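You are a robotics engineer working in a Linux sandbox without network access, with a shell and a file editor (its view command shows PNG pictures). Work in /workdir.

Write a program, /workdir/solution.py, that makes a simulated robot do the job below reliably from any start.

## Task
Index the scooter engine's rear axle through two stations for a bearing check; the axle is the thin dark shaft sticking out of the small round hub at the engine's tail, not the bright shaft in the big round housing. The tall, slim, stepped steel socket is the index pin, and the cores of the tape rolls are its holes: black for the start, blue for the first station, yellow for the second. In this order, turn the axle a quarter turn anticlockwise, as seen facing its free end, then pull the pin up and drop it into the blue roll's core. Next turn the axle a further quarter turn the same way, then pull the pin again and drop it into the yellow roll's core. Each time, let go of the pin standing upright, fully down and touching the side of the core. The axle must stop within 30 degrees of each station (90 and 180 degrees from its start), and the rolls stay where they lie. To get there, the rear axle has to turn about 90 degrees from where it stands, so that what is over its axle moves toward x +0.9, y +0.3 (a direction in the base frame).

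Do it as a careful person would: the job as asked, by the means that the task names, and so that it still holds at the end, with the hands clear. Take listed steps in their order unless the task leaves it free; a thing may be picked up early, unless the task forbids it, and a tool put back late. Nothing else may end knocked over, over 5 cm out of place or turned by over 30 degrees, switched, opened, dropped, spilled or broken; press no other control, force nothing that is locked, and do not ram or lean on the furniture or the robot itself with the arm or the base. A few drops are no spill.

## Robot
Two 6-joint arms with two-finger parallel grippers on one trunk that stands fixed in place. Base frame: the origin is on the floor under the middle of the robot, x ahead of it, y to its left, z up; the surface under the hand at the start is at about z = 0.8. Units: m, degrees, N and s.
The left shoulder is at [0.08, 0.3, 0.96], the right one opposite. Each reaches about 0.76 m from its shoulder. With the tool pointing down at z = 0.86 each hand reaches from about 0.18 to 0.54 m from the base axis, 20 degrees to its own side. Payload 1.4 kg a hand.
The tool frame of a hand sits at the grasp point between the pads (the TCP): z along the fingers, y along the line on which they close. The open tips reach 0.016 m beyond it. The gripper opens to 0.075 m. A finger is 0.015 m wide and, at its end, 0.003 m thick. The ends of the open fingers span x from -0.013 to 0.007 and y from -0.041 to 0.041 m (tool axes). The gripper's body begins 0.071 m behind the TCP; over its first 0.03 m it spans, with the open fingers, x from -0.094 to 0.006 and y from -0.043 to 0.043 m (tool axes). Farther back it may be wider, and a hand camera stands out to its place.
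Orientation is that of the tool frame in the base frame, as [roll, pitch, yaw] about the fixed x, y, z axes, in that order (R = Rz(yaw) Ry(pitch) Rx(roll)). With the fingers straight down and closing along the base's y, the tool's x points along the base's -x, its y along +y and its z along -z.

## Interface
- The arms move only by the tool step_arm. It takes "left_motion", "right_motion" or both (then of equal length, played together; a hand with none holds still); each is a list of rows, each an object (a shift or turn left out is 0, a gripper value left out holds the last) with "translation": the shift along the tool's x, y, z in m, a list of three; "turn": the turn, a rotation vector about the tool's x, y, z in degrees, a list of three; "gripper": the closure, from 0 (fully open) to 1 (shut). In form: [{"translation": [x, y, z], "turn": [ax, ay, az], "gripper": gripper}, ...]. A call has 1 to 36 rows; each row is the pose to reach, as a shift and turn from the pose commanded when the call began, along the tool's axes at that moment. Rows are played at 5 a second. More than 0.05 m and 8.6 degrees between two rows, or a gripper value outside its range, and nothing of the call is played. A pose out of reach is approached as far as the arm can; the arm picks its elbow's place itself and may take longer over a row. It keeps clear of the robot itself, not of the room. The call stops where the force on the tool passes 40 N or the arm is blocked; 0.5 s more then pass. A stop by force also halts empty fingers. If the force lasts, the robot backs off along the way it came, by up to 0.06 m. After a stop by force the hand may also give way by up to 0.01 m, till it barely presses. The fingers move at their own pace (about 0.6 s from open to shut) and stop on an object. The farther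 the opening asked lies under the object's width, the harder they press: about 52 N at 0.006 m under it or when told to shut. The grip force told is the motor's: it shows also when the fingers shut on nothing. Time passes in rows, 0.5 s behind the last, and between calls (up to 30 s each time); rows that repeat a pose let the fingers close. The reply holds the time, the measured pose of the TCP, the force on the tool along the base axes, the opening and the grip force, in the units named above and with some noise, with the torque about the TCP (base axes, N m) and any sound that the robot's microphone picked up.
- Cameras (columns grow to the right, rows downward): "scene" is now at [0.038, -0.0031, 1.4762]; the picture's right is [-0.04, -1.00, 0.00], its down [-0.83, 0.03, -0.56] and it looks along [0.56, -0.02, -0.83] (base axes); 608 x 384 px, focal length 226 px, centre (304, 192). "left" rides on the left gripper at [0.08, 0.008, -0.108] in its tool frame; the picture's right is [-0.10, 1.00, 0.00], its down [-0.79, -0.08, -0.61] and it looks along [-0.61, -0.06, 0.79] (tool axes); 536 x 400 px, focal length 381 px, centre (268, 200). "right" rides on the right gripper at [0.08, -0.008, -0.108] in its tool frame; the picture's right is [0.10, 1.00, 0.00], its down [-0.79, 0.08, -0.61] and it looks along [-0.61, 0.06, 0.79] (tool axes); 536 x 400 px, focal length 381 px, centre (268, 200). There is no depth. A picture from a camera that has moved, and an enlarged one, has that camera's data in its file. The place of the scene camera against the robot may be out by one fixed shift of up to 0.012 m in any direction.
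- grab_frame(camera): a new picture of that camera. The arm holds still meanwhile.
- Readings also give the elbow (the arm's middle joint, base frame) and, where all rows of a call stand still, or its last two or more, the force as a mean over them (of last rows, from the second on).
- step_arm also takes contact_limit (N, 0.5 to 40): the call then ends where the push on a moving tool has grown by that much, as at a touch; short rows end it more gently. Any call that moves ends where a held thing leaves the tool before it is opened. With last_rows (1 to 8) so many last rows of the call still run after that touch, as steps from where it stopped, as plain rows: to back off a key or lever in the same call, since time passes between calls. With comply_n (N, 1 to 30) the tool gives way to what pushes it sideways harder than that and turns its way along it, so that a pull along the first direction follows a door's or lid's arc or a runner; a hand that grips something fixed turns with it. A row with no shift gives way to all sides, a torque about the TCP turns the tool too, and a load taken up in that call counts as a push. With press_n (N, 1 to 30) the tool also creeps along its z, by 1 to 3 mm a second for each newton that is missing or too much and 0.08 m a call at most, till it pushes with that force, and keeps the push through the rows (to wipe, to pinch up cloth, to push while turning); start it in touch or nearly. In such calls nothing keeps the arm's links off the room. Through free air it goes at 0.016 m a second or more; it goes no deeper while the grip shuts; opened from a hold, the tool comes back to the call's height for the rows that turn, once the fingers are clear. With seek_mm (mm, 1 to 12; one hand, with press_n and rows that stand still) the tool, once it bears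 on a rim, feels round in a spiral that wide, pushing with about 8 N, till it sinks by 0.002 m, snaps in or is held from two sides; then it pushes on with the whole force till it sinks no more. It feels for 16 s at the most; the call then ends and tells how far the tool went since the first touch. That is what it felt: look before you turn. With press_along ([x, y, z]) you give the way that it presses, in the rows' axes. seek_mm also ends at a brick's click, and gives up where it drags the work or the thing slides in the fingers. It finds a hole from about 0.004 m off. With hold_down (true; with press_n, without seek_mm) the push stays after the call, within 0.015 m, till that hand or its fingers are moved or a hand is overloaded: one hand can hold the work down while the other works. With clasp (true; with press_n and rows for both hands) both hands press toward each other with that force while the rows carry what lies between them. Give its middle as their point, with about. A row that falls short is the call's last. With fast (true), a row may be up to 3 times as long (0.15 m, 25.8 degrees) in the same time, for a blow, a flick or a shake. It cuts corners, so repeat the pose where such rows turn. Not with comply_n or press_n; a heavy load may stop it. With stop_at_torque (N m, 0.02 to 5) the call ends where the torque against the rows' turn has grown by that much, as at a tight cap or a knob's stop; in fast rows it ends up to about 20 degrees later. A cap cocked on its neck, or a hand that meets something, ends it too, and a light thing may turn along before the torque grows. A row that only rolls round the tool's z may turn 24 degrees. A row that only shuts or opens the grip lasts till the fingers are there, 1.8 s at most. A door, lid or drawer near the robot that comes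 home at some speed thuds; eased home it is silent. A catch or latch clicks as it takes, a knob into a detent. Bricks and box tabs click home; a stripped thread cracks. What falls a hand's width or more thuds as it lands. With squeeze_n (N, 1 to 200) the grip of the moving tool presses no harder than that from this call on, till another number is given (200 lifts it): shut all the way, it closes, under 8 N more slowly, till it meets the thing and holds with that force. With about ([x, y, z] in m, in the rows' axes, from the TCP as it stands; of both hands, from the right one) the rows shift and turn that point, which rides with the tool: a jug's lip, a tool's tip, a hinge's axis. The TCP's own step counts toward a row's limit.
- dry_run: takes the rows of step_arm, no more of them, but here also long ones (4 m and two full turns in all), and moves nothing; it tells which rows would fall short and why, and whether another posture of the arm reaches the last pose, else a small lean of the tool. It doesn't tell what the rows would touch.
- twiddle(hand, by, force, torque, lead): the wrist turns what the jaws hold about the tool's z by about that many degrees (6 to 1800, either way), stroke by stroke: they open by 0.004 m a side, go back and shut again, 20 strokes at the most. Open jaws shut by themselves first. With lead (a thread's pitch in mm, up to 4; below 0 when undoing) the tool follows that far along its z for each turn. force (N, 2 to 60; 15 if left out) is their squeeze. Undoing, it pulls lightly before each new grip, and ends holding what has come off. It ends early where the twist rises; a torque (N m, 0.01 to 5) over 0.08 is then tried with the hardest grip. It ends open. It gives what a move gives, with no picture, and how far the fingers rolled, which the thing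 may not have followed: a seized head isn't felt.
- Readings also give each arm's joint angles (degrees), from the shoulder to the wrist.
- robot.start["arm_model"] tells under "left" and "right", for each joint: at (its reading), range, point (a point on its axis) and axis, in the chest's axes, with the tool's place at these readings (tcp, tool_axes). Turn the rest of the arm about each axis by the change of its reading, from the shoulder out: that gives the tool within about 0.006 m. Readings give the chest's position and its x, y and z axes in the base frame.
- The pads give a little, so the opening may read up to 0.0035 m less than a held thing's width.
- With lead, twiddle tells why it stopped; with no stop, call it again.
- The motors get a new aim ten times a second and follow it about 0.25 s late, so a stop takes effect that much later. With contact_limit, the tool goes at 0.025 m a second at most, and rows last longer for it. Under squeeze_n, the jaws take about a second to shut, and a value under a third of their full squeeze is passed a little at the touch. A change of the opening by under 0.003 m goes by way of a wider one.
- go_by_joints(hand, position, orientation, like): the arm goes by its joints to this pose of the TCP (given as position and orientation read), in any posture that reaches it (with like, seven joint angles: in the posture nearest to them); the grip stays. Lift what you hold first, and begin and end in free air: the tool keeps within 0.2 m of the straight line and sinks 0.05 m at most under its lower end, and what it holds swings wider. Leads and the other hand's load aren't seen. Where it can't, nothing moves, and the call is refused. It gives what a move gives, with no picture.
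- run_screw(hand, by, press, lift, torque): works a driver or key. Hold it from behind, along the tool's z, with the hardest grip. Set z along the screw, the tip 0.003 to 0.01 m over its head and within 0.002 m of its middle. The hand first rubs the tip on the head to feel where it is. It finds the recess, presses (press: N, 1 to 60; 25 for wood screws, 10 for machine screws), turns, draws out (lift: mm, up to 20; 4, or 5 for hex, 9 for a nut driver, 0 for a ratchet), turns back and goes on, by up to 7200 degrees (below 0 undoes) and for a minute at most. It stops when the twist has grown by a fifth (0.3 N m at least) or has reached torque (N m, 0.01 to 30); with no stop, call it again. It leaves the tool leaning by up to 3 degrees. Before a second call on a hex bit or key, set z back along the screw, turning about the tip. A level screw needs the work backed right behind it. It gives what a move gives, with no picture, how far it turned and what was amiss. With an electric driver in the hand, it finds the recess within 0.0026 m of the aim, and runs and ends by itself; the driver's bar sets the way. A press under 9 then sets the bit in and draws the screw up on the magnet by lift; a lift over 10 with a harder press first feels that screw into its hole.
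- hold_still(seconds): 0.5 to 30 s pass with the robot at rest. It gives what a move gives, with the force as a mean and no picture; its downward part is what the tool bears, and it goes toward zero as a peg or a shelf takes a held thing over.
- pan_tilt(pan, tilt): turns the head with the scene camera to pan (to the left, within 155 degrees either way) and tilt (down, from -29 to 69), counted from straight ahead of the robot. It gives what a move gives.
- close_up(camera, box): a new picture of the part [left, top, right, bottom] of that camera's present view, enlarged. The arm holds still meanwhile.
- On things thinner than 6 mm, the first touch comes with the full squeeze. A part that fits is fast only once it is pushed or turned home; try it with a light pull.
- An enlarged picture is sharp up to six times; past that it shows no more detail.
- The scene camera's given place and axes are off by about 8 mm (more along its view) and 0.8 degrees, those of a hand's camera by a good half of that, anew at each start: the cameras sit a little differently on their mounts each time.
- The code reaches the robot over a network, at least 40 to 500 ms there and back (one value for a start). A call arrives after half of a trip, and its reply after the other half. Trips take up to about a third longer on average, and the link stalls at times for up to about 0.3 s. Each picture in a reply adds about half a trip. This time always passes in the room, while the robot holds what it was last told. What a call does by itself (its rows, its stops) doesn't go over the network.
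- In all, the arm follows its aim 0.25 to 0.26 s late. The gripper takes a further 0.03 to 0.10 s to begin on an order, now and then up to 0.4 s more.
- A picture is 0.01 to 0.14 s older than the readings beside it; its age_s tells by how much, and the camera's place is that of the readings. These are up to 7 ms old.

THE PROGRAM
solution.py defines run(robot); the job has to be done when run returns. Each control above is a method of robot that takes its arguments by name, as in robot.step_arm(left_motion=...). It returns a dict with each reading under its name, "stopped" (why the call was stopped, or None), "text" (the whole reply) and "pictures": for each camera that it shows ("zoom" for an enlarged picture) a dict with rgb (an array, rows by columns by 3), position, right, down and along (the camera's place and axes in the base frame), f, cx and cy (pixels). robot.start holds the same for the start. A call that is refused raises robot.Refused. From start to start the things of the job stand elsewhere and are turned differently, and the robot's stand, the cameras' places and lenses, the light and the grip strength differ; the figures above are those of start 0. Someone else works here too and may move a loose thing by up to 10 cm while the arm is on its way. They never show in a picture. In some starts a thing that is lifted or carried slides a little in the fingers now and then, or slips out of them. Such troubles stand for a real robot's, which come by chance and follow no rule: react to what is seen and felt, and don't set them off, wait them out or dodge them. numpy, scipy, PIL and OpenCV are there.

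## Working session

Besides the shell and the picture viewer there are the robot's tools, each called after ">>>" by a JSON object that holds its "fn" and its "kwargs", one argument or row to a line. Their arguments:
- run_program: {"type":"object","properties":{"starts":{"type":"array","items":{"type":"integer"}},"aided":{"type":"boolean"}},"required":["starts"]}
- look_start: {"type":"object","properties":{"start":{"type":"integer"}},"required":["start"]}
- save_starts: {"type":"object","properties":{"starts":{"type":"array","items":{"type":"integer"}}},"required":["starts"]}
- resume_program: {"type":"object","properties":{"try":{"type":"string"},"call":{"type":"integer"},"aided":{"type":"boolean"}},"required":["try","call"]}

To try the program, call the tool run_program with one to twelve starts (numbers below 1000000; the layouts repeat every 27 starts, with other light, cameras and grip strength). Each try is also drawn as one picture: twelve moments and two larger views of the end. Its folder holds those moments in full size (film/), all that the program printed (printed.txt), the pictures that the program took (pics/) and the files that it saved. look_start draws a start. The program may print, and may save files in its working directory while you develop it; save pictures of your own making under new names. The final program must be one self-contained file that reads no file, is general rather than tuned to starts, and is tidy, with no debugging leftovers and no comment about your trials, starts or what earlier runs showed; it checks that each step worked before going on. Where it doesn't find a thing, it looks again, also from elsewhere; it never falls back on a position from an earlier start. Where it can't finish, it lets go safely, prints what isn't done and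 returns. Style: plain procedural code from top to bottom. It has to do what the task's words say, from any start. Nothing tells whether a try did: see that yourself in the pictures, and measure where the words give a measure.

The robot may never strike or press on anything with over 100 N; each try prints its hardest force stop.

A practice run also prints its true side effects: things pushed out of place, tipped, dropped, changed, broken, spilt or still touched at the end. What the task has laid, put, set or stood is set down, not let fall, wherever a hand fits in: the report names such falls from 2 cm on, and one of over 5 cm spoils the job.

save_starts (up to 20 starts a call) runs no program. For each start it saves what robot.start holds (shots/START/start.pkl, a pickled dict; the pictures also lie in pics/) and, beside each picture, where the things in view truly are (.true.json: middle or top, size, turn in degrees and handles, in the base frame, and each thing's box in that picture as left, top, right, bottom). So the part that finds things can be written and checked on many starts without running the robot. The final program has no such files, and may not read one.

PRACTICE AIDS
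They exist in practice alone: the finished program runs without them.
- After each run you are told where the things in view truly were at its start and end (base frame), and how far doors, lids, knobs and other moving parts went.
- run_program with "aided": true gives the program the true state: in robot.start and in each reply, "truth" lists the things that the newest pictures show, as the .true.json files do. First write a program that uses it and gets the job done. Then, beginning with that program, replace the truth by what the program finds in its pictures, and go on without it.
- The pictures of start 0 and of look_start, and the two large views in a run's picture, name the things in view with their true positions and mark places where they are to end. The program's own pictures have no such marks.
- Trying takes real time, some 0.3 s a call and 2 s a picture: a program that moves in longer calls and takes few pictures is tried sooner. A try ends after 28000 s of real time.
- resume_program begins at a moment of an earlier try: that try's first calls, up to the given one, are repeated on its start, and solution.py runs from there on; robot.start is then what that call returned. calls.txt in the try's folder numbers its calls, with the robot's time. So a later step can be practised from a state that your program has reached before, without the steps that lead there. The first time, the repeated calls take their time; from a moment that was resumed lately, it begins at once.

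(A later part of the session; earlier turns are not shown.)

```bash
cd /workdir && cat src/45_head.py src/50_hub.py src/55_axle.py src/60_pin.py
```

```text
# ---------------------------------------------------------------------------------- the head camera

def bench_places(height, step=0.005):
    """A grid over the part of the bench that the arms can reach."""
    return np.stack(np.meshgrid(np.arange(0.2, 0.9, step), np.arange(-0.55, 0.55, step), BENCH + height), -1).reshape(-1, 3)


def best_places(places, scores, count):
    """The places with the highest scores, no two of them close together."""
    chosen = []
    for _ in range(count):
        chosen.append(places[scores.argmax()])
        scores = np.where(np.linalg.norm(places - chosen[-1], axis=1) < 0.05, -np.inf, scores)
    return chosen


def at_height(pic, point, height):
    """Where the line of sight through a point passes that height over the bench."""
    sight = point - pic["position"]
    return pic["position"] + sight * (BENCH + height - pic["position"][2]) / sight[2]


def colours(pic, points):
    at = project(pic, points)
    return np.stack([sample(channel(pic, weights), at) for weights in np.eye(3)], -1)


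def colour_misfit(pic, tops, colour):
    """How much rolls with their tops at these places would differ from tape of that colour on bare bench."""
    tape, around = (colours(pic, tops[:, None] + ring(np.zeros(3), UP, radius, 1, 12, GREY)[:, 0]) for radius in (0.026, 0.05))
    bench = np.median(around, axis=(0, 1))
    return (np.percentile(np.linalg.norm(tape - bench - TAPE_COLOUR[colour], axis=-1), 45, axis=1)
            + 0.5 * np.median(np.linalg.norm(around - bench, axis=-1), axis=1))


def roll_silhouette(pic, top, normal, mix):
    return np.concatenate([arc(pic, top, normal, ROLL_RADIUS, 1, 180, 90, 24, mix),
                           arc(pic, top - ROLL_HEIGHT * normal, normal, ROLL_RADIUS, 1, 0, 70, 16, mix)])


def roll_outline(pic, top, normal, colour):
    mix = TAPE_MIX[colour]
    return np.concatenate([roll_silhouette(pic, top, normal, mix),
                           ring(top, normal, CORE_OUTSIDE, -1, 48, mix), ring(top, normal, CORE_INSIDE, 1, 48, mix)])


def spot_roll(bot, view, colour):
    """The middle of a roll's top as the head camera sees it, or None."""
    tops = bench_places(ROLL_HEIGHT)
    middle = tops.mean(0)
    scores = sweep(view, roll_silhouette(view, middle, UP, np.negative(TAPE_COLOUR[colour])), tops - middle)
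    for top in best_places(tops, scores - colour_misfit(view, tops, colour), 8):
        pic = enlarged(bot, "scene", view, top, 0.06)
        score, shift = search(pic, roll_outline(pic, top, UP, colour), 50, (-0.02, 0.0, 0.02))
        misfit = {name: colour_misfit(pic, (top + shift)[None], name)[0] for name in TAPE_COLOUR}
        DBG('spot', colour, top, score, np.round(list(misfit.values()), 2))
        if score > 0.38 and misfit[colour] == min(misfit.values()) < 0.5:
            return at_height(pic, top + shift, ROLL_HEIGHT)
    return None


def tail_outline(pic, centre, axis, mix):
    """The edges of the hub and the axle against the bench, seen from aslant."""
    return np.concatenate([arc(pic, centre, axis, HUB_RADIUS, 1, 180, 90, 24, mix),
                           sides(pic, centre, axis, HUB_RADIUS, -HUB_DEPTH, 0.0, 4, mix),
                           sides(pic, centre, axis, AXLE_RADIUS, 0.01, AXLE_LENGTH, 5, mix)])


def spot_hub(bot, view):
    """The middle of the hub's face and the axle's direction as the head camera sees them, or None."""
    axis = unit(np.cross(UP, AXLE_TOP_MOVES))
    places = bench_places(AXLE_HEIGHT)
    middle = places.mean(0)
    scores = sweep(view, tail_outline(view, middle, axis, WARM), places - middle)
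    for centre in best_places(places, scores, 8):
        pic = enlarged(bot, "scene", view, centre, 0.08)

        def outline(centre, axis):
            return np.concatenate([hub_outline(centre, axis), tail_outline(pic, centre, axis, GREY)])

        score, shift, guess = max((search(pic, outline(centre, guess), 50, np.arange(-0.06, 0.07, 0.02)) + (guess,)
                                   for guess in turned(np.arange(-21, 22, 7)[:, None] * UP) @ axis), key=lambda found: found[0])
        x, quality = fit(pic, lambda x: outline(centre + shift + x[:3], leaned(guess, x[3:])), [0.01] * 3 + [0.05] * 2)
        DBG('spot hub', centre, score, quality)
        if score > 0.27 and quality > 0.33:
            by_size = centre + shift + x[:3]
            by_height = at_height(pic, by_size, AXLE_HEIGHT)
            return by_height + flat(by_size - by_height) / 2, unit(flat(leaned(guess, x[3:])))
    return None


def look_for(bot, name, spot, *arguments):
    """Look for a thing with the head, in other directions too if it is not found."""
    for pan, tilt in HEAD_VIEWS:
        if np.abs(np.subtract(bot.reading["head pan, tilt"], (pan, tilt))).max() > 2:
            bot.reading = bot.robot.pan_tilt(pan=pan, tilt=tilt)
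        view = dict(bot.robot.grab_frame(camera="scene")["pictures"]["scene"])
        bot.first_view = bot.first_view or view
        found = spot(bot, view, *arguments)
        if found is not None:
            return found
    raise Trouble(f"{name} was not found")


# ---------------------------------------------------------------------------------- the axle

def hub_outline(centre, axis):
    return np.concatenate([ring(centre, axis, radius, sign, 60, GREY) for radius, sign in HUB_RINGS])


def tip_outline(tip, axis):
    return np.concatenate([ring(tip, axis, AXLE_DIMPLE, 1, 20, GREY), ring(tip, axis, AXLE_RADIUS - 0.001, -1, 12, GREY)])


def fit_hub(pic, centre, axis, spread):
    """The middle of the hub's face and the axle's direction, seen from about end-on; None if not seen."""
    depths = np.arange(-spread, spread + 1e-6, 0.004)
    score, shift = search(pic, hub_outline(centre, axis), int(spread * 2200), depths)
    x, quality = fit(pic, lambda x: hub_outline(centre + shift + x[:3], leaned(axis, x[3:])), [0.005] * 3 + [0.03] * 2)
    centre = centre + shift + x[:3]
    tip_score, shift = search(pic, tip_outline(centre + AXLE_LENGTH * axis, axis), 14, blur=0.8)
    tip = centre + AXLE_LENGTH * axis + shift
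    x, _ = fit(pic, lambda x: ring(tip + x, axis, AXLE_DIMPLE, 1, 20, GREY), [0.0005] * 3, (2,))
    sight = unit(tip + x - pic["position"])
    tip = pic["position"] + sight * ((centre + AXLE_LENGTH * axis - pic["position"]) @ axis) / (sight @ axis)
    DBG('hub', score, quality, tip_score)
    if quality < 0.3 or tip_score < 0.3:
        return None
    return centre, unit(tip - centre)


def axle_grip(centre, axis, turn, slant):
    """The tool's pose on the axle. turn: the camera's side, from straight up; slant: the tool against the axle."""
    side = turned(turn * axis) @ unit(flat(UP, axis))
    ahead = -axis * np.cos(np.radians(slant)) + side * np.sin(np.radians(slant))
    x = unit(flat(side, ahead))
    return centre + (AXLE_LENGTH - 0.006) * axis - 0.001 * x, np.c_[x, np.cross(ahead, x), ahead]


def spline_wave(pic, centre, axis):
    """The splines as a complex number: its angle over their count is where they stand, its size how clearly they show."""
    angle = np.radians(np.arange(0, 360, 2))[:, None]
    top = unit(flat(UP, axis))
    out = np.cos(angle) * top + np.sin(angle) * np.cross(axis, top)
    image = channel(pic, WARM)
    profile = sum(sample(image, project(pic, centre + SPLINE_END * axis + radius * out)) for radius in SPLINE_RADII)
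    profile = np.tanh(3 * (profile - ndimage.uniform_filter1d(profile, len(angle) // SPLINES, mode="wrap")))
    return np.mean(profile * np.exp(1j * SPLINES * angle[:, 0]))


def stroke_poses(centre, axis, first, slant):
    grips = [axle_grip(centre, axis, first + share * STROKE, slant) for share in (0, 0.5, 1)]
    return grips + [(grips[0][0] + 0.08 * axis, grips[0][1])]


def plan_strokes(centre, axis, hands):
    """The hand, first turn and slant that leave the joints most room."""
    plans = [(hand, first, slant) for hand in hands for first in range(70, 106, 5) for slant in range(15, 41, 5)]
    return max(plans, key=lambda plan: room(plan[0], stroke_poses(centre, axis, *plan[1:])))


def see_hub(bot, hand, hub, spread):
    """The hub (centre, axis) as the hand sees it from where it is, or else from a little farther back."""
    for _ in range(3):
        seen = fit_hub(hand_picture(bot, hand), *hub, spread)
        if seen is not None:
            return seen
        place, axes = bot.aim[hand]
        play(bot, hand, straight(bot.aim[hand], (place + 0.012 * hub[1], axes)))
        spread = max(spread, 0.03) + 0.01
    raise Trouble("the hand did not find the axle")


def line_up(bot, hand, hub, first, slant):
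    """Bring the open fingers round the axle's end, looking as they go. Returns the hub."""
    for _ in range(5):
        grip = axle_grip(*hub, first, slant)
        if not settle(bot, hand, grip, 0.0015, 4):
            raise Trouble("the hand met something at the axle")
        hub = see_hub(bot, hand, hub, 0.012)
        grip = axle_grip(*hub, first, slant)
        off = grip[1].T @ (grip[0] - measured(bot, hand)[0])
        DBG('line', mm(off), turn_between(measured(bot, hand)[1], grip[1]).round(1), joints_for(hand, measured(bot, hand)).round(0))
        if np.linalg.norm(off) < 0.0028:
            return hub
    if np.linalg.norm(off) > 0.005:
        raise Trouble("the fingers did not get round the axle")
    return hub


def see_splines(bot, hand, hub):
    return spline_wave(hand_picture(bot, hand, hub[0] + SPLINE_END * hub[1], 0.02), *hub)


def stroke(bot, hand, hub, degrees):
    """Grip the axle, turn it and let go. Returns by how much the hand turned."""
    centre, axis = hub
    slacken(bot, hand)
    set_fingers(bot, hand, 0.03, 0.02, 0, 0, 0)
    held = abs(finger_gap(bot, hand) - 2 * AXLE_RADIUS) < 0.004
    st(bot, hand, 'closed')
    slacken(bot, hand)
    place, axes = measured(bot, hand)
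    pivot = place + flat(centre - place, axis)
    if held:
        turns = [turned(angle * axis) for angle in np.linspace(0, degrees, int(abs(degrees) / 3) + 2)[1:]]
        play(bot, hand, [(pivot + turn @ (place - pivot), turn @ axes) for turn in turns])
    st(bot, hand, 'turned')
    turn = turn_between(axes, measured(bot, hand)[1]) @ axis
    slacken(bot, hand)
    set_fingers(bot, hand, 0.025, 0.04, OPENING)
    return turn


def turn_axle(bot, station):
    """Turn the axle on to a station, in strokes. Its splines show how far each stroke has taken it."""
    hub = look_for(bot, "the axle", spot_hub)
    bot.free_hands = [hand for hand in SIDE if (bot.first_pose[hand][0] - hub[0]) @ hub[1] > -0.03]
    if not bot.free_hands:
        raise Trouble("no arm is on the axle's side of the engine")
    hand, first, slant = plan_strokes(*hub, bot.free_hands)
    DBG('plan', hand, first, slant, mm(hub[0]), hub[1])
    calibrate(bot, hand)

    def stand_off(distance, rise=0.0):
        place, axes = axle_grip(*hub, first, slant)
        return place + distance * hub[1] + rise * UP, axes

    reach_out(bot, hand, stand_off(0.1, 0.025))
    bot.way_back[hand] = [bot.aim[hand]]
    hub = see_hub(bot, hand, hub, 0.06)
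    for distance in (0.05, 0.03):
        _, first, slant = plan_strokes(*hub, [hand])
        DBG('plan', hand, first, slant, mm(hub[0]), hub[1], room(hand, stroke_poses(*hub, first, slant)))
        settle(bot, hand, stand_off(distance), 0.004, 2)
        hub = see_hub(bot, hand, hub, 0.02)
    bot.way_back[hand] = [stand_off(0.04), stand_off(0.08, 0.025)]

    doubts = 0
    while station - bot.axle_turn > AXLE_TOLERANCE:
        hub = line_up(bot, hand, hub, first, slant)
        before = see_splines(bot, hand, hub)
        left = station - bot.axle_turn
        turn = stroke(bot, hand, hub, left / np.ceil(left / (STROKE + 4)))
        bot.axle_turn += turn
        hub = see_hub(bot, hand, hub, 0.015)
        after = see_splines(bot, hand, hub)
        slip = 0.0
        if min(abs(before), abs(after)) > 0.06:
            pitch = 360 / SPLINES
            slip = (turn - np.degrees(np.angle(after / before)) / SPLINES + 0.35 * pitch) % pitch - 0.35 * pitch
        bot.axle_turn -= slip
        st(bot, hand, 'open'); DBG('stroke', turn, slip, abs(before), abs(after), bot.axle_turn)
        doubts += slip > 7 or turn < 3
        if doubts > 2:
            raise Trouble("the axle does not follow the fingers")
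        if station - bot.axle_turn > AXLE_TOLERANCE:
            play(bot, hand, [axle_grip(*hub, first + share * turn, slant) for share in np.linspace(1, 0, 8)[1:]])
    withdraw(bot, hand)


# ---------------------------------------------------------------------------------- seeing the pin and the rolls

def fit_roll(pic, colour, top, normal, spread):
    """The middle of a roll's top and its upward direction in a hand's picture; None if not seen."""
    pixels = int(spread * pic["f"] / np.linalg.norm(top - pic["position"])) + 2
    depths = np.linspace(-1, 1, 9) * min(spread, 0.03)
    score, shift = search(pic, roll_outline(pic, top, normal, colour), pixels, depths, 1.5)
    x, quality = fit(pic, lambda x: roll_outline(pic, top + shift + x[:3], leaned(normal, x[3:]), colour),
                     [0.005] * 3 + [0.05] * 2, (6, 3, 2))
    top, normal = top + shift + x[:3], leaned(normal, x[3:])
    tape, core = (ring(top, normal, radius, 1, 48, GREY)[:, 0] for radius in (0.026, 0.019))
    shown = in_view(pic, tape) & in_view(pic, core)
    if shown.mean() < 0.3:
        return None
    tape, core = (np.median(colours(pic, points[shown]), axis=0) for points in (tape, core))
    seen = min(TAPE_COLOUR, key=lambda name: abs((tape - core - TAPE_COLOUR[name]) @ TINT))
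    DBG('roll', colour, score, quality, mm(top), np.degrees(normal[:2]).round(1), 'tape', (tape - core).round(2), seen)
    return (top, normal) if min(score / 0.3, quality / 0.4) > (1 + shown.mean()) / 2 and seen == colour else None


def grid(first, first_steps, second, second_steps):
    """All shifts by so many steps along one way and so many along another."""
    return np.stack(np.meshgrid(first_steps, second_steps), -1).reshape(-1, 2) @ [first, second]


def standing_outline(pic, foot, axis):
    """The pin's edges above the roll. Its side mirrors the bench, while its step and its top mirror the grey ceiling."""
    top = foot + PIN_LENGTH * axis
    return np.concatenate([sides(pic, foot, axis, PIN_RADIUS, ROLL_HEIGHT, PIN_STEP - 0.004, 16, WARM),
                           sides(pic, foot, axis, PIN_RADIUS, ROLL_HEIGHT, PIN_STEP - 0.012, 8, np.negative(TINT)),
                           sides(pic, foot, axis, PIN_NECK, PIN_STEP + 0.004, PIN_LENGTH - 0.003, 12, WARM),
                           arc(pic, foot + PIN_STEP * axis, axis, PIN_RADIUS, 1, 0, 80, 20, TINT),
                           arc(pic, foot + (PIN_STEP + 0.0009) * axis, axis, PIN_NECK, -1, 0, 70, 16, TINT),
                           arc(pic, top - 0.0007 * axis, axis, PIN_NECK, 1, 0, 75, 12, TINT),
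                           arc(pic, top, axis, PIN_BORE, 1, 0, 65, 14, GREY),
                           arc(pic, top, axis, PIN_RIM, 1, 180, 45, 14, WARM)])


def fit_standing(pic, foot, axis):
    """The foot of a pin that stands about here, on the plane through this foot; None if not seen."""
    ways, steps = np.array(across(axis)), np.arange(-0.0064, 0.0065, 0.0004)
    shifts = grid(ways[0], steps, ways[1], steps)
    foot = foot + shifts[sweep(pic, standing_outline(pic, foot, axis), shifts, 1.5).argmax()]
    x, quality = fit(pic, lambda x: standing_outline(pic, foot + x @ ways, axis), [0.001, 0.001])
    DBG('pin standing', 0, quality, mm(foot + x @ ways), np.degrees(axis[:2]).round(1))
    return foot + x @ ways if quality > 0.36 else None


def ring_scores(pic, foot, axis, shifts):
    """How well the rings round the pin show at each of these shifts. They are bright or dark, as the light falls."""
    return sum(np.abs(sweep(pic, arc(pic, foot + height * axis, axis, radius, 1, 0, 60, 14, GREY), shifts)) for height, radius in PIN_RINGS)


def fit_held(pic, foot, axis):
    """The foot of a held pin that may have slid along its axis."""
    top = foot + PIN_LENGTH * axis
    shifts = grid(axis, np.arange(-0.045, 0.01, 0.0003), unit(np.cross(axis, pic["position"] - foot)), np.arange(-0.002, 0.0021, 0.0004))
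    scores = ring_scores(pic, foot, axis, shifts)
    for part in (arc(pic, top, axis, PIN_BORE, 1, 0, 60, 14, GREY), arc(pic, top, axis, PIN_RIM - 0.0003, 1, 180, 60, 14, GREY),
                 sides(pic, foot, axis, PIN_RADIUS, 0.002, PIN_GRIP, 14, WARM)):
        scores += sweep(pic, part, shifts)
    DBG('pin held', scores.max() / 8, mm(shifts[scores.argmax()] @ axis), mm(foot + shifts[scores.argmax()]), np.degrees(axis[:2]).round(1))
    return foot + shifts[scores.argmax()]
```

```bash
cd /workdir && cat src/65_move.py dbg.py head.py body_drop.py body_resume.py; cat lg.sh lg2.sh
```

```text
# ---------------------------------------------------------------------------------- moving the pin
# A move's state: the hand and its tilt, and the roll that it is at (colour, top, normal).
# For a pin that stands outside the cores the colour is None, and top is where a roll round it would have its top.

def pin_grip(move, point, normal):
    """The tool's pose with its pads round this point of an upright pin."""
    axes = turned(np.degrees(np.cross(UP, normal))) @ pointing_down(azimuth_of(move.hand, point), move.tilt)
    return point - PAD * axes[:, 2], axes


def stand_off(move, top, back, rise):
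    """The tool's pose behind and above the grip on a pin in this roll."""
    place, axes = pin_grip(move, top + (PIN_GRIP - ROLL_HEIGHT + rise) * UP, UP)
    return place - back * unit(flat(axes[:, 2])), axes


def room_at(move, top):
    return room(move.hand, [stand_off(move, top, 0, rise) for rise in (0, CARRY_HEIGHT)])


def plan_move(bot, here, there):
    """The hand and tilt that reach both places with enough room, as near to the usual tilt as can be."""
    moves = [SimpleNamespace(hand=hand, tilt=tilt) for tilt in (20, 25, 15, 30, 10, 35) for hand in bot.free_hands]
    return max(moves, key=lambda move: min(room_at(move, here), room_at(move, there), 38))


def find_roll(bot, move, colour, top):
    """Find a roll with the hand's camera: from where the hand is, or else from farther back."""
    for spread in (0.04, 0.08, 0.12):
        roll = fit_roll(hand_picture(bot, move.hand), colour, top, move.normal, spread)
        if roll is not None:
            move.colour, (move.top, move.normal) = colour, roll
            return
        place, axes = bot.aim[move.hand]
        play(bot, move.hand, straight((place, axes), (place - 0.035 * unit(flat(axes[:, 2])), axes), 0.015))
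    raise Trouble(f"the hand did not find the {colour} roll")


def look_closely(bot, move, foot):
    """A close-up of the roll and of a pin with its foot about here. Updates where the roll is."""
    for _ in range(2):
        pic = hand_picture(bot, move.hand, [move.top - ROLL_HEIGHT / 2 * UP, foot + PIN_LENGTH * UP], [0.04, 0.022])
        if move.colour is None:
            return pic
        roll = fit_roll(pic, move.colour, move.top, move.normal, 0.014)
        if roll is not None:
            move.top, move.normal = roll
            return pic
    raise Trouble(f"the {move.colour} roll is not where it was")


def see_standing(bot, move, spread=0.004):
    """The foot of the standing pin."""
    if move.colour is None:
        foot, move.normal = see_loose(bot, move.hand, move.top - ROLL_HEIGHT * move.normal, move.normal, spread)
        move.top = foot + ROLL_HEIGHT * move.normal
        return foot
    pic = look_closely(bot, move, move.top - ROLL_HEIGHT * UP)
    foot = fit_standing(pic, move.top - ROLL_HEIGHT * move.normal, move.normal)
    if foot is None:
        raise Trouble(f"the pin does not stand in the {move.colour} roll")
    report(bot, move, (foot, move.normal), 'stands')
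    return foot


def note_hold(bot, hand, foot, axis):
    """Note how the pin sits in the tool's axes. The pads keep it parallel to them."""
    place, axes = measured(bot, hand)
    bot.hold[hand] = (foot - place) @ axes, unit(axis @ axes * [1, 0, 1])


def held_pin(bot, hand):
    """The foot and axis of the pin in the fingers."""
    if finger_gap(bot, hand) < PIN_NECK:
        raise Trouble("the pin has slipped out of the fingers")
    place, axes = measured(bot, hand)
    return place + axes @ bot.hold[hand][0], axes @ bot.hold[hand][1]


def check_hold(bot, hand):
    if np.linalg.norm(bot.hold[hand][0] - [0, 0, PAD]) > PIN_STEP + 0.005:
        raise Trouble("the pin has slid too far in the fingers")


def see_held(bot, move):
    """Look at the roll, and at whether the pin has slid. Returns the foot's height and its way out of the core's middle."""
    foot, axis = held_pin(bot, move.hand)
    foot = fit_held(look_closely(bot, move, foot), foot, axis)
    note_hold(bot, move.hand, foot, axis)
    report(bot, move, (foot, axis), 'held')
    return (foot - move.top) @ move.normal + ROLL_HEIGHT, np.linalg.norm(flat(foot - move.top, move.normal))


def hold_at(bot, move, top, height, aside=0.0):
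    """The tool's pose with the held pin upright over a roll, its foot at this height and so far aside."""
    foot, axis = held_pin(bot, move.hand)
    place, axes = measured(bot, move.hand)
    swing = turned((azimuth_of(move.hand, top) - azimuth_of(move.hand, foot)) * move.normal)
    swing = turned(np.degrees(np.cross(swing @ axis, move.normal))) @ swing
    return top + (height - ROLL_HEIGHT) * move.normal + swing @ (place - foot + aside * axes[:, 1]), swing @ axes


def close_on_pin(bot, hand):
    set_fingers(bot, hand, NARROW, 0.032, 0.028, 0, 0, 0, 0, 0)
    st(bot, hand, 'closed')
    if abs(finger_gap(bot, hand) - PIN_RADIUS - PIN_NECK) > 0.006:
        raise Trouble("the fingers did not get hold of the pin")


def let_go(bot, hand, opening=OPENING):
    """Open the fingers gently."""
    slacken(bot, hand)
    set_fingers(bot, hand, *np.linspace(0.02, 0.032, 8), NARROW, opening)
    bot.hold[hand] = None
    st(bot, hand, 'open')


def pull_pin(bot, move):
    """Grip the standing pin and pull it up."""
    hand = move.hand
    foot = see_standing(bot, move)
    for _ in range(5):
        grip = pin_grip(move, foot + PIN_GRIP * move.normal, move.normal)
        if (np.abs((grip[0] - measured(bot, hand)[0]) @ grip[1]) < [0.003, 0.0015, 0.003]).all():
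            break
        if not settle(bot, hand, grip, 0.0015, 2):
            raise Trouble("the hand met something at the pin")
        foot = see_standing(bot, move)
    close_on_pin(bot, hand)
    place, axes = measured(bot, hand)
    note_hold(bot, hand, place + flat(foot - place, axes[:, 1]), move.normal)
    for _ in range(4):
        settle(bot, hand, hold_at(bot, move, move.top, CARRY_HEIGHT), 0.003, 2)
        height, _ = see_held(bot, move)
        check_hold(bot, hand)
        if height > CARRY_HEIGHT - 0.005:
            return
    raise Trouble("the pin did not come up")


def carry_pin(bot, move, colour, top):
    """Carry the pin, low over the bench, to over the roll that lies about here. Look on the way whether it slides."""
    hand = move.hand
    end = top - 0.001 * move.tilt * unit(flat(top - shoulder(hand)))
    for place in np.linspace(move.top, end, int(np.linalg.norm(end - move.top) / 0.03) + 2)[1:]:
        arrived = nudge(bot, hand, hold_at(bot, move, place, CARRY_HEIGHT))
        st(bot, hand, 'carried')
        foot, axis = held_pin(bot, hand)
        if not arrived:
            raise Trouble("the arm was stopped while it carried the pin")
        seen = fit_held(hand_picture(bot, hand, [foot, foot + PIN_LENGTH * axis], 0.022), foot, axis)
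        note_hold(bot, hand, seen, axis)
        check_hold(bot, hand)
        if (foot - seen) @ axis > 0.005:
            settle(bot, hand, hold_at(bot, move, place, CARRY_HEIGHT), 0.003, 2)
    find_roll(bot, move, colour, top)
    settle(bot, hand, hold_at(bot, move, move.top, CARRY_HEIGHT - 0.003), 0.003, 2)


def set_down(bot, move):
    """Lower the pin into the core, bring it to the side just over the bench, and go on down till it stands."""
    pushes = 0
    for step in range(24):
        height, off = see_held(bot, move)
        if height < 0.001 * max(pushes, 1):
            st(bot, move.hand, 'down')
            return
        if height > ROLL_HEIGHT - 0.002 and off > 0.003:
            goal = np.clip(height - 0.004, 0.026, 0.032), 0.0
        elif height > 0.006:
            goal = max(height - 0.008, 0.0035), np.interp(height, (0.012, 0.028), (CORE_PLAY / 2, 0.0))
        elif off < CORE_PLAY - 0.001 and step < 16:
            goal = 0.003, CORE_PLAY
        else:
            goal, pushes = (height - 0.003, CORE_PLAY), pushes + 1
        nudge(bot, move.hand, hold_at(bot, move, move.top, *goal))
    raise Trouble("the pin did not go down into the core")


def lower_till_touch(bot, hand):
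    """Lower the hand till it stops following, as what it holds stands on something."""
    heights = []
    while finger_gap(bot, hand) > PIN_NECK and (len(heights) < 4 or heights[-4] - heights[-1] > 0.002):
        place, axes = bot.aim[hand]
        if not play(bot, hand, [(place - 0.0035 * UP, axes)]):
            return
        heights.append(measured(bot, hand)[0][2])
        LOG('lower', mm(place[2] - 0.0035), mm(heights[-1]), bot.reading[hand + '_ft_force'])


def put_back(bot, move):
    """Set the held pin down by feel: where it is if it hangs between the rolls, or else in the roll that the hand saw last."""
    foot, _ = held_pin(bot, move.hand)
    if (foot - move.top) @ move.normal > -0.003:
        for top in (move.top + flat(foot - move.top, move.normal), move.top):
            settle(bot, move.hand, hold_at(bot, move, top, CARRY_HEIGHT), 0.002, 3)
    lower_till_touch(bot, move.hand)


def take_up_play(bot, move):
    """Close the last of the play between the standing pin and the core's side.

    A finger on the pin would only tip it, so a fingertip eases the roll against it by that little.
    """
    hand = move.hand

    def beside_roll(height):
        _, axes = pin_grip(move, move.top, move.normal)
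        return move.top + (height - ROLL_HEIGHT) * move.normal - FINGERTIP * axes[:, 2] - 0.003 * side * axes[:, 1], axes

    side = np.sign((see_standing(bot, move) - move.top) @ pin_grip(move, move.top, move.normal)[1][:, 1])
    settle(bot, hand, beside_roll(0.028), 0.0015, 3)
    see_standing(bot, move)
    for _ in range(4):
        if not settle(bot, hand, beside_roll(0.01), 0.002, 3):
            raise Trouble(f"the hand met something at the {move.colour} roll")
        off = flat(see_standing(bot, move) - move.top, move.normal)
        place, axes = measured(bot, hand)
        toward = side * axes[:, 1]
        play_left = max(np.sqrt(max(CORE_PLAY ** 2 - off @ off + (off @ toward) ** 2, 0)) - off @ toward, 0)
        gap = max(2 * (ROLL_RADIUS + (move.top - place) @ toward - play_left - 0.0015), 2 * ROLL_RADIUS)
        DBG('play', mm(play_left), 'gap', mm(gap), 'clear', mm(OPENING / 2 - ROLL_RADIUS - (move.top - place) @ toward), 'tip', mm((place + FINGERTIP * axes[:, 2] - move.top) @ move.normal + ROLL_HEIGHT))
        set_fingers(bot, hand, *np.linspace(OPENING - 0.003, min(gap, OPENING - 0.003), 16))
        set_fingers(bot, hand, OPENING, OPENING)
        st(bot, hand, 'pushed')
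        if np.linalg.norm(flat(see_standing(bot, move) - move.top, move.normal)) > CORE_PLAY - 0.0001:
            return
    raise Trouble("the pin does not touch the core's side")


def move_pin(bot, target):
    """Take the pin from where it stands to the core of the target roll."""
    source, bot.pin_roll = bot.pin_roll, None
    source, here = (source, look_for(bot, f"the {source} roll", spot_roll, source)) if source else find_pin(bot)
    there = look_for(bot, f"the {target} roll", spot_roll, target)
    move = bot.move = plan_move(bot, here, there)
    hand, move.colour, move.top, move.normal = move.hand, source, here, UP
    DBG('move', hand, move.tilt, room_at(move, here), room_at(move, there))
    calibrate(bot, hand)
    reach_out(bot, hand, stand_off(move, here, 0.055, 0.07))
    st(bot, hand, 'hover')
    if source:
        find_roll(bot, move, source, here)
    else:
        see_standing(bot, move, 0.013)
    there = there + move.top - here
    settle(bot, hand, stand_off(move, move.top, 0.03, 0.035), 0.003, 1)
    if source != target:
        pull_pin(bot, move)
        carry_pin(bot, move, target, there)
        set_down(bot, move)
        let_go(bot, hand)
    take_up_play(bot, move)
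    bot.pin_roll = target
    withdraw(bot, hand)



import warnings, json, sys
warnings.simplefilter('ignore')
np.set_printoptions(precision=4,suppress=True,linewidth=220)
def LOG(*a):
    if 'dev' in sys.modules: print(*a)
    else:
        with open('log.txt','a') as f: print(*a,file=f)
def DBG(*a): LOG('   ',*[np.round(x,3) if isinstance(x,(float,np.floating)) else x for x in a])
def truth(r,name): return [t for t in r.get('truth',[]) if t['name']==name]
def mm(v): return np.round(np.array(v)*1000,1)
def st(bot,h,tag):
    r=bot.reading; p,R=measured(bot,h); t=truth(r,'rear axle'); k=truth(r,'deep socket')
    LOG(f'{tag:8s} t',r['time'],r['stopped'],'ANG',t[0]['now'] if t else None,'off',mm(R.T@(p-bot.aim[h][0])),np.round(R.T@turn_between(bot.aim[h][1],R),1),'F',r[h+'_ft_force'],'gap',r[h+'_finger_gap'],r[h+'_finger_force'],*([k[0]['centre'],k[0].get('tilt'),[x['centre'][:2] for x in truth(r,'insulating tape')]] if k else []))
setup=set_up
def report(bot,move,pin,tag):
    n=move.normal; y=unit(flat(measured(bot,move.hand)[1][:,1],n)); W=np.array([np.cross(y,n),y,n])
    LOG(f'{tag:8s} t',bot.reading['time'],'FOOT',mm(W@(pin[0]-move.top+ROLL_HEIGHT*n)),'lean',np.degrees(W[:2]@pin[1]).round(2),'rim',mm(np.linalg.norm(flat(pin[0]+ROLL_HEIGHT*pin[1]-move.top,n))),*(['hold',mm(bot.hold[move.hand][0]),np.degrees(bot.hold[move.hand][1][:2]).round(1)] if tag=='held' else []))
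_play=play; _D=SimpleNamespace(n=0,left=2,rng=None)
def play(bot,hand,poses,closures=None,**o):
    if _D.rng is None: _D.rng=np.random.default_rng(int(bot.robot.start['pictures']['scene']['rgb'].sum())); _D.n=_D.rng.integers(1,11)
    if bot.hold[hand] is not None and closures is None and _D.left and finger_gap(bot,hand)>0.015:
        _D.n-=1
        if _D.n==0:
            _D.left-=1; _D.n=_D.rng.integers(14,26); k=_D.rng.integers(0,len(poses)); wide=_D.rng.choice([0.027,0.05]); long=_D.rng.choice([1,4])
            poses=poses+[poses[-1]]*6; closures=[1-wide/OPENING if k<=i<k+long+1 else 1 for i in range(len(poses))]
            ok=_play(bot,hand,poses,closures,**o); st(bot,hand,f'DROP {k} {wide} {long}'); return ok
    return _play(bot,hand,poses,closures,**o)
def turn_axle(bot,station):
    if station==90:
        hub=look_for(bot,'axle',spot_hub); bot.free_hands=[hand for hand in SIDE if (bot.first_pose[hand][0] - hub[0]) @ hub[1] > -0.03]
def run(robot):
    for h in SIDE: robot.start.setdefault('pictures',{})[h]=robot.grab_frame(camera=h)['pictures'][h]
    bot=set_up(robot); bot.pin_roll=None
    import glob; from PIL import Image
    print(robot.start['time'])
    f=REF[round(robot.start['time'],1)]; p=json.load(open(f+'.json')); p={k:(np.array(v) if isinstance(v,list) else v) for k,v in p.items()}; p['rgb']=np.array(Image.open(f+'.png').convert('RGB')); bot.first_view=p
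    hub=look_for(bot,'axle',spot_hub); bot.free_hands=['left','right'] if hub[0][1]<-0.16 else ['left']
    try: move_pin(bot,'blue')
    except Trouble as t: print('TROUBLE',t); LOG('TROUBLE',t); clear_hands(bot)
    robot.grab_frame(camera='scene')
class R_(dict):
    def __missing__(s,t): return s[min(s,key=lambda k:abs(k-t))]
REF=R_({t:f'/workdir/runs/024_start{s}/pics/009_scene' for t,s in ((70.5,112),(63.8,113),(65.3,114),(52.5,115),(73.1,116),(74.8,117))})
#!/bin/bash
grep -v -E "^    (roll|pin|hub|spot|line|plan) |nudge" $1/log.txt | sed -E 's/ off \[.*\] F / F /; s/ None ANG/ A/; s/ F \[[^]]*\]//; s/  +/ /g; s/\[ /[/g' | cut -c1-140
#!/bin/bash
grep -v -E "^    (roll|pin held|hub|spot (black|blue|yellow|hub)|line|calib) |nudge|^carried" $1/log.txt | sed -E 's/ None ANG [-0-9.]+//; s/  +/ /g; s/\[ /[/g; s/np.float64//g; s/\[\[.*\]\]$//; s/([0-9]\.[0-9]{3})[0-9]+/\1/g' | cut -c1-190
```

```bash
cd /workdir && for s in 118 119 120 121 122 123; do echo == $s; grep -E "spot pin|found|plan name|loose|TROUBLE|DROP|STOP" runs/030_start$s/log.txt | sed -E 's/np.float64//g; s/  +/ /g; s/([0-9]\.[0-9]{2})[0-9]+/\1/g' | cut -c1-170 | head -32; done
```

```text
== 118
DROP 0 0.02 4 t 36.1 None ANG 0.0 off [2.2 0.1 0.3] [-0.1 0.3 -0.1] F [-1.3, 0.9, 0.7] gap 0.02 52.7 [0.37, 0.1, 0.85] 8 [[0.37, 0.05], [0.29, -0.11], [0.39, 0.15]]
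DROP 1 0.02 1 t 69.9 None ANG 0.0 off [ 2.1 -0.5 -0.9] [ 0.2 0.4 -0. ] F [-2.9, 2.8, -0.1] gap 0.02 53.2 [0.39, 0.07, 0.84] 2 [[0.38, 0.06], [0.29, -0.11], [0.39, 0.15]]
== 119
DROP 0 0.02 1 t 35.8 None ANG 0.0 off [ 1.1 1.7 -0.9] [-0.2 -0.2 -0.3] F [-3.2, 2.1, 0.6] gap 0.0 39.3 [0.42, 0.17, 0.81] 90 [[0.36, 0.09], [0.36, -0.00], [0.39, 0.25]]
TROUBLE the pin has slipped out of the fingers
 spot pin [430. 270. 812.1] 1.05 0.06 [402.3 236. 827.3] [ 0.32 -0.85 0.40]
 spot pin [400. 180. 812.1] 0.85 0.20 [426.3 168.2 815.2] [ 0.90 -0.41 -0.07]
 spot pin [445. 155. 812.1] 0.68 0.20 [426.1 168.1 815.3] [ 0.90 -0.41 -0.08]
 spot pin [385. 245. 812.1] 0.59 0.11 [367.6 194.1 821. ] [-0.82 0.52 -0.23]
 spot pin [400. 130. 812.1] 0.08 0.20 [426. 168.1 815.5] [ 0.90 -0.41 -0.08]
 spot pin [399.5 248.1 819. ] 0.29 0.11 [369.3 195.6 821.4] [-0.77 0.58 -0.24]
 spot pin [362.8 98.5 819. ] 0.02 0.08 [346.4 94.1 840.4] [-0.52 0.02 0.85]
 spot pin [360.6 -4.1 819. ] 0.01 0.06 [343.6 -1.8 840.5] [-0.48 0.17 0.85]
 found [389.8 184.7 818.6] [ 0.90 -0.41 -0.08] [[399.5 248.1 819. ]
found t 42.6 None ANG 0.0 off [ 0. 0.6 -1.7] [-0.4 -0.4 -0.1] F [0.5, -1.2, 0.0] gap 0.07 0.1 [0.42, 0.17, 0.81] 90 [[0.36, 0.09], [0.36, -0.00], [0.39, 0.25]]
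 plan namespace(hand='left', azimuth=(-24.62), tilt=0, lean=(94.68), height=(0.00), aside=array([-0.00, -0.00, -0. ]), end_azimuth=(-109.26), end_lean=(94.68), room=45.0)
 loose 0.18 [427.5 172.2 809.4] [ 0.91 -0.40 -0.01] [ 1.5 4.1 -5.9]
 loose 0.23 [427.7 169.8 809.9] [ 0.90 -0.42 -0.02] [ 0.2 -2.4 0.4]
 spot pin [355. 135. 812.1] 1.23 0.27 [369.1 136.7 827.9] [-0.33 -0.84 0.42]
 spot pin [430. 270. 812.1] 1.05 0.06 [390.7 238.1 839.5] [-0.23 -0.53 0.81]
 spot pin [385. 245. 812.1] 0.59 0.06 [391.1 237.8 839.4] [-0.23 -0.54 0.80]
 spot pin [380. 180. 812.1] 0.37 0.26 [368.8 137. 828.7] [-0.32 -0.83 0.44]
 spot pin [380. 85. 812.1] 0.19 0.10 [366.6 123. 824.2] [0.15 0.93 0.31]
 spot pin [399.5 248.1 819. ] 0.28 0.06 [390.8 238. 839.5] [-0.23 -0.54 0.80]
 spot pin [363.2 98.2 819. ] 0.17 0.26 [369. 136.9 827.9] [-0.34 -0.83 0.42]
 spot pin [360.6 -4.1 819. ] 0.01 0.06 [344.6 -3.3 840.6] [-0.47 0.17 0.86]
 found [382.3 170.4 811. ] [-0.33 -0.84 0.42] [[399.5 248.1 819. ]
found t 137.7 None ANG 0.0 off [ 0.4 0.4 -0.5] [-0.2 0. -0.2] F [2.0, -3.0, 0.7] gap 0.07 0.1 [0.36, 0.13, 0.82] 66 [[0.36, 0.09], [0.36, -0.00], [0.39, 0.25]]
 plan namespace(hand='left', azimuth=(-111.44), tilt=-16, lean=(64.89), height=0.06, aside=array([0., 0., 0.]), end_azimuth=(-96.90), end_lean=0, room=45.0) [344.1 180. 8
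 loose 0.17 [367.4 143. 826.7] [-0.32 -0.85 0.40] [-1.6 6.4 -1.3]
 loose 0.25 [366.5 141.6 820. ] [-0.32 -0.87 0.34] [-1. -1.4 -6.6]
 spot pin [345. 195. 812.1] 1.26 0.18 [346.4 194.5 840.4] [0.02 0.02 0.99]
 spot pin [430. 270. 812.1] 1.05 0.11 [361.6 224.6 837.5] [-0.19 -0.65 0.72]
 spot pin [385. 230. 812.1] 0.75 0.19 [346.6 194.6 840.4] [0.02 0.02 0.99]
 spot pin [370. 95. 812.1] 0.3 0.08 [348. 91.7 840.9] [-0.48 0.01 0.87]
== 120
DROP 0 0.05 4 t 50.6 None ANG 0.0 off [-1.7 0.3 -2.8] [-0.1 -0.7 -0.1] F [0.8, -0.8, 1.1] gap 0.0 41.5 [0.45, 0.08, 0.83] 41 [[0.43, 0.08], [0.38, -0.02], [0.39, 0.20]]
TROUBLE the pin has slipped out of the fingers
 spot pin [445. 65. 812.1] 0.97 0.22 [467.8 63.1 839.1] [ 0.60 -0.07 0.79]
 spot pin [445. 195. 812.1] 0.88 0.08 [396. 170.2 839.6] [-0.56 -0.12 0.81]
 spot pin [515. 65. 812.1] 0.59 0.21 [468.1 63.1 838.5] [ 0.63 -0.04 0.76]
 spot pin [390. 185. 812.1] 0.56 0.08 [396.9 170.1 839.4] [-0.58 -0.09 0.80 ]
 spot pin [395. 60. 812.1] 0.14 0.14 [437.4 62.4 837. ] [ 0.69 -0.06 0.71]
 spot pin [414.1 180.7 819. ] 0.23 0.08 [396.1 170.1 839.6] [-0.56 -0.11 0.81]
 spot pin [449.5 64.1 819. ] 0.85 0.20 [468.2 63.4 838.3] [ 0.64 -0.03 0.76 ]
 spot pin [400.9 -46.1 819. ] 0.02 0.08 [385.9 -41.5 839.8] [-0.56 -0.06 0.82]
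 found [443.6 66. 807.4] [ 0.60 -0.07 0.79] [[414.1 180.7 819. ]
found t 59.1 None ANG 0.0 off [-2.5 0.7 -0.5] [-0.1 -0.5 -0.1] F [1.7, -0.4, 0.7] gap 0.07 0.0 [0.45, 0.08, 0.83] 41 [[0.43, 0.08], [0.38, -0.02], [0.39, 0.20]]
 plan namespace(hand='left', azimuth=(-6.93), tilt=16, lean=(37.58), height=0.06, aside=array([0., 0., 0.]), end_azimuth=(-76.38), end_lean=0, room=(37.35)) [516.1 50.1 8
STOP None ['left hand out of reach, approached as far as the arm can: row 18 (row 18: joint 4 at its end (1 is at the shoulder); short by 0.03 m and 3.0 degrees)']
TROUBLE the left arm was stopped on its way
 spot pin [445. 65. 812.1] 0.96 0.21 [467.7 63. 839.2] [ 0.60 -0.06 0.79]
 spot pin [445. 195. 812.1] 0.88 0.08 [395.9 170.2 839.6] [-0.56 -0.12 0.81]
 spot pin [515. 65. 812.1] 0.60 0.21 [468.3 63.5 838.3] [ 0.64 -0.04 0.76 ]
 spot pin [390. 185. 812.1] 0.57 0.08 [396.5 170.1 839.4] [-0.58 -0.10 0.80]
 spot pin [395. 60. 812.1] 0.15 0.12 [432.6 62.8 841.8] [ 0.24 -0.15 0.95 ]
 spot pin [414.1 180.7 819. ] 0.23 0.08 [396.5 170.1 839.4] [-0.58 -0.11 0.80]
 spot pin [449.5 64.1 819. ] 0.85 0.19 [468.1 62.8 838.3] [ 0.64 -0.06 0.76]
 spot pin [400.9 -46.1 819. ] 0.01 0.08 [386.2 -41.7 839.4] [-0.58 -0.09 0.80]
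 found [443.6 65.8 807.3] [ 0.60 -0.06 0.79] [[414.1 180.7 819. ]
found t 108.0 None ANG 0.0 off [-0.1 -1.1 -1.5] [-0.6 -0.1 -0.4] F [-0.2, -2.5, 0.7] gap 0.07 0.0 [0.45, 0.08, 0.83] 41 [[0.43, 0.08], [0.38, -0.02], [0.39, 0.20]]
 plan namespace(hand='left', azimuth=(-6.56), tilt=16, lean=(37.23), height=0.06, aside=array([0., 0., 0.]), end_azimuth=(-16.40), end_lean=0, room=(37.41)) [516. 50.1 83
STOP None ['left hand out of reach, approached as far as the arm can: row 17 (row 17: joint 4 at its end (1 is at the shoulder); short by 0.00 m and 1.0 degrees)']
TROUBLE the left arm was stopped on its way
 spot pin [445. 65. 812.1] 0.96 0.21 [468.1 63.5 838.7] [ 0.62 -0.05 0.77]
 spot pin [445. 195. 812.1] 0.88 0.08 [397.8 169.2 839.1] [-0.60 -0.09 0.79]
 spot pin [515. 65. 812.1] 0.6 0.21 [467.6 62.9 839. ] [ 0.61 -0.05 0.79]
 spot pin [390. 185. 812.1] 0.56 0.08 [396.1 170.3 839.6] [-0.56 -0.11 0.81]
== 121
DROP 0 0.02 1 t 26.1 None ANG 0.0 off [ 8.2 -0.3 5.4] [-0.1 1.4 0.1] F [0.3, 0.1, -3.4] gap 0.02 49.9 [0.39, 0.2, 0.86] 1 [[0.42, 0.04], [0.34, -0.04], [0.4, 0.2]]
DROP 2 0.05 1 t 95.2 None ANG 0.0 off [ 0.1 1.1 -3.2] [ 0.2 -0.1 -0.1] F [-1.8, 2.1, -0.2] gap 0.0 34.5 [0.36, -0.07, 0.83] 90 [[0.42, 0.04], [0.35, -0.04], [0.4, 0.2]]
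TROUBLE the pin has slipped out of the fingers
 spot pin [ 360. -100. 812.1] 1.26 0.10 [343.6 -92.4 837.6] [-0.46 0.48 0.73]
 spot pin [355. -45. 812.1] 0.86 0.08 [354.5 -63.2 839.9] [-0.46 -0.31 0.82]
 spot pin [435. 210. 812.1] 0.84 0.07 [386.9 183.2 840.4] [-0.51 -0.10 0.85]
 spot pin [390. 185. 812.1] 0.45 0.07 [387.1 183.5 840.3] [-0.51 -0.10 0.84 ]
 spot pin [625. 325. 812.1] 0.26 0.17 [538.4 271.4 835.4] [ 0.75 -0.06 0.65]
 spot pin [405.6 193.5 819. ] 0.34 0.07 [387. 183.2 840.3] [-0.52 -0.10 0.84]
 spot pin [433.2 40.5 819. ] 0.12 0.06 [412.9 37.6 840.4] [-0.51 0.09 0.85]
 spot pin [356.8 -54.3 819. ] 0.59 0.09 [343.2 -92.7 837.6] [-0.47 0.48 0.73]
 found [508.4 274.2 809.1] [ 0.75 -0.06 0.65] [[405.6 193.5 819. ]
found t 103.6 None ANG 0.0 off [-0.3 0.2 0.2] [ 0.1 -0.3 0. ] F [1.1, -0.9, 0.2] gap 0.07 0.0 [0.36, -0.07, 0.83] 90 [[0.42, 0.04], [0.35, -0.04], [0.4, 0.2]]
 plan namespace(hand='left', azimuth=(-5.14), tilt=0, lean=(48.96), height=(0.00), aside=array([0., 0., 0.]), end_azimuth=(-93.29), end_lean=(48.96), room=(17.43)) [488.4
 loose 0.16 [555.6 293.3 807.5] [0.73 0.09 0.67] [ 17.2 21.8 -27.9]
 loose 0.20 [566.4 290.7 791.8] [0.79 0.04 0.60] [ 10.8 -2.6 -15.6]
TROUBLE the hand met something at the fallen pin
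 spot pin [ 360. -100. 812.1] 1.27 0.09 [343.5 -92.1 837.7] [-0.46 0.48 0.74]
 spot pin [355. -45. 812.1] 0.87 0.07 [367.6 -65.2 839.9] [ 0.13 -0.54 0.82]
 spot pin [435. 210. 812.1] 0.84 0.07 [386.9 183.4 840.3] [-0.52 -0.10 0.84 ]
 spot pin [390. 185. 812.1] 0.45 0.07 [386.9 183.7 840.4] [-0.51 -0.10 0.85]
 spot pin [625. 325. 812.1] 0.26 0.17 [538.7 271.2 835. ] [ 0.76 -0.07 0.64]
 spot pin [405.6 193.5 819. ] 0.34 0.07 [386.6 183.7 840.3] [-0.52 -0.10 0.84]
 spot pin [433.2 40.5 819. ] 0.14 0.06 [413.2 37.4 840.4] [-0.51 0.08 0.85]
 spot pin [356.8 -54.3 819. ] 0.62 0.07 [360.3 -83.9 812.8] [0.04 0.99 0.01]
 found [508.3 274.2 809.3] [ 0.76 -0.07 0.64] [[405.6 193.5 819. ]
found t 161.8 None ANG 0.0 off [-0.2 0.7 -2.4] [ 0.1 -0.2 0. ] F [1.0, -1.7, 1.1] gap 0.07 0.1 [0.36, -0.07, 0.83] 90 [[0.42, 0.04], [0.35, -0.04], [0.4, 0.2]]
 plan namespace(hand='left', azimuth=(-5.61), tilt=0, lean=(50.00), height=(0.00), aside=array([0., 0., 0.]), end_azimuth=(-93.29), end_lean=(50.00), room=(17.46)) [488.7
STOP None ['left hand out of reach, approached as far as the arm can: row 18 (row 18: joint 4 at its end (1 is at the shoulder); short by 0.02 m and 1.0 degrees)']
TROUBLE the left arm was stopped on its way
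 spot pin [ 360. -100. 812.1] 1.27 0.08 [ 345.1 -103.4 839.8] [-0.45 0.33 0.82]
 spot pin [355. -45. 812.1] 0.88 0.07 [352.2 -73.8 828.2] [-0.15 0.88 0.43]
== 122
DROP 0 0.02 4 t 42.0 None ANG 0.0 off [-3.9 -0.8 -3.3] [-0.1 -0.7 -0.1] F [-0.6, -1.9, 3.3] gap 0.02 51.3 [0.34, 0.10, 0.84] 0 [[0.34, 0.10], [0.39, -0.05], [0.39, 0.2]]
== 123
DROP 0 0.05 1 t 36.8 None ANG 0.0 off [ 3.3 -1.1 3.7] [0.1 0.9 0.4] F [-0.2, -0.8, -1.9] gap 0.0 42.7 [0.23, 0.1, 0.05] 117 [[0.36, 0.04], [0.38, -0.07], [0.44, 0.15]]
TROUBLE the pin has slipped out of the fingers
 spot pin [465. 145. 812.1] 0.90 0.04 [420.9 131.2 839.9] [-0.30 -0.46 0.82]
 spot pin [405. 135. 812.1] 0.86 0.05 [420.8 131.6 840.3] [-0.32 -0.42 0.84]
 spot pin [435. 95. 812.1] 0.11 0.06 [413.6 134. 838.2] [-0.49 -0.42 0.75]
 spot pin [ 845. -235. 812.1] 0.06 0.16 [ 784.8 -260.6 838.4] [0.63 0.08 0.76]
 spot pin [660. 220. 812.1] 0.05 0.15 [598.3 217.3 813.6] [-0.99 -0.03 0.03]
 spot pin [430.5 138.4 819. ] 0.38 0.05 [420. 133. 840.4] [-0.36 -0.38 0.85]
 spot pin [346.2 35.4 819. ] 0.01 0.09 [331. 33. 841.2] [-0.43 0.09 0.89]
 spot pin [364.2 -81.9 819. ] 0.02 0.07 [355.2 -76.7 838.7] [-0.62 -0.06 0.77]
 found [ 759.3 -264.1 807.8] [0.63 0.08 0.76] [[430.5 138.4 819. ]
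found t 44.0 None ANG 0.0 off [ 2.3 -1.1 0.6] [-0.2 0.5 -0.3] F [1.0, -1.4, -0.4] gap 0.07 0.0 [0.28, 0.17, 0.01] 90 [[0.36, 0.04], [0.38, -0.07], [0.44, 0.15]]
 plan namespace(hand='right', azimuth=(7.77), tilt=0, lean=(40.20), height=(0.00), aside=array([-0., 0., 0.]), end_azimuth=(-87.05), end_lean=(40.20), room=(-226.78)) [ 7
TROUBLE the pin has fallen where no hand can take it
 spot pin [465. 145. 812.1] 0.90 0.08 [444.1 116.7 818.9] [-0.63 0.74 -0.17]
 spot pin [405. 135. 812.1] 0.87 0.04 [420.8 132.6 840.3] [-0.34 -0.40 0.84]
 spot pin [435. 95. 812.1] 0.11 0.08 [444.1 117. 818.3] [-0.63 0.75 -0.16 ]
 spot pin [660. 220. 812.1] 0.05 0.15 [598.3 217.4 813.6] [-0.99 -0.03 0.03]
 spot pin [ 845. -235. 812.1] 0.05 0.16 [ 784.7 -260.3 838.9] [0.61 0.09 0.78]
 spot pin [430.5 138.4 819. ] 0.38 0.06 [419.9 133.1 840.3] [-0.36 -0.38 0.84]
 spot pin [346.2 35.4 819. ] 0.02 0.10 [331.1 32.3 841.2] [-0.43 0.10 0.89]
 spot pin [364.2 -81.9 819. ] 0.02 0.07 [353.2 -77.1 839.3] [-0.59 -0.06 0.79]
 found [ 760.1 -264.3 807.5] [0.61 0.09 0.78] [[430.5 138.4 819. ]
found t 44.0 None ANG 0.0 off [ 2.3 -1.1 0.6] [-0.2 0.5 -0.3] F [1.0, -1.4, -0.4] gap 0.07 0.0 [0.28, 0.17, 0.01] 90 [[0.36, 0.04], [0.38, -0.07], [0.44, 0.15]]
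 plan namespace(hand='right', azimuth=(9.12), tilt=0, lean=(38.43), height=(0.00), aside=array([-0., 0., 0.]), end_azimuth=(-87.08), end_lean=(38.43), room=(-227.31)) [ 7
TROUBLE the pin has fallen where no hand can take it
 spot pin [465. 145. 812.1] 0.90 0.07 [409.8 131.7 840.2] [-0.54 -0.01 0.84]
 spot pin [405. 135. 812.1] 0.86 0.04 [417.5 132.6 840. ] [-0.40 -0.37 0.83]
 spot pin [435. 95. 812.1] 0.11 0.05 [419.8 133.1 840.4] [-0.36 -0.37 0.85]
 spot pin [660. 220. 812.1] 0.06 0.16 [631. 214.7 827. ] [-0.90 0.12 -0.39 ]
 spot pin [ 845. -230. 812.1] 0.05 0.15 [ 784.6 -258.3 838.7] [0.62 0.06 0.77]
 spot pin [430.5 138.4 819. ] 0.38 0.06 [420.3 132.4 840.3] [-0.34 -0.40 0.84]
```

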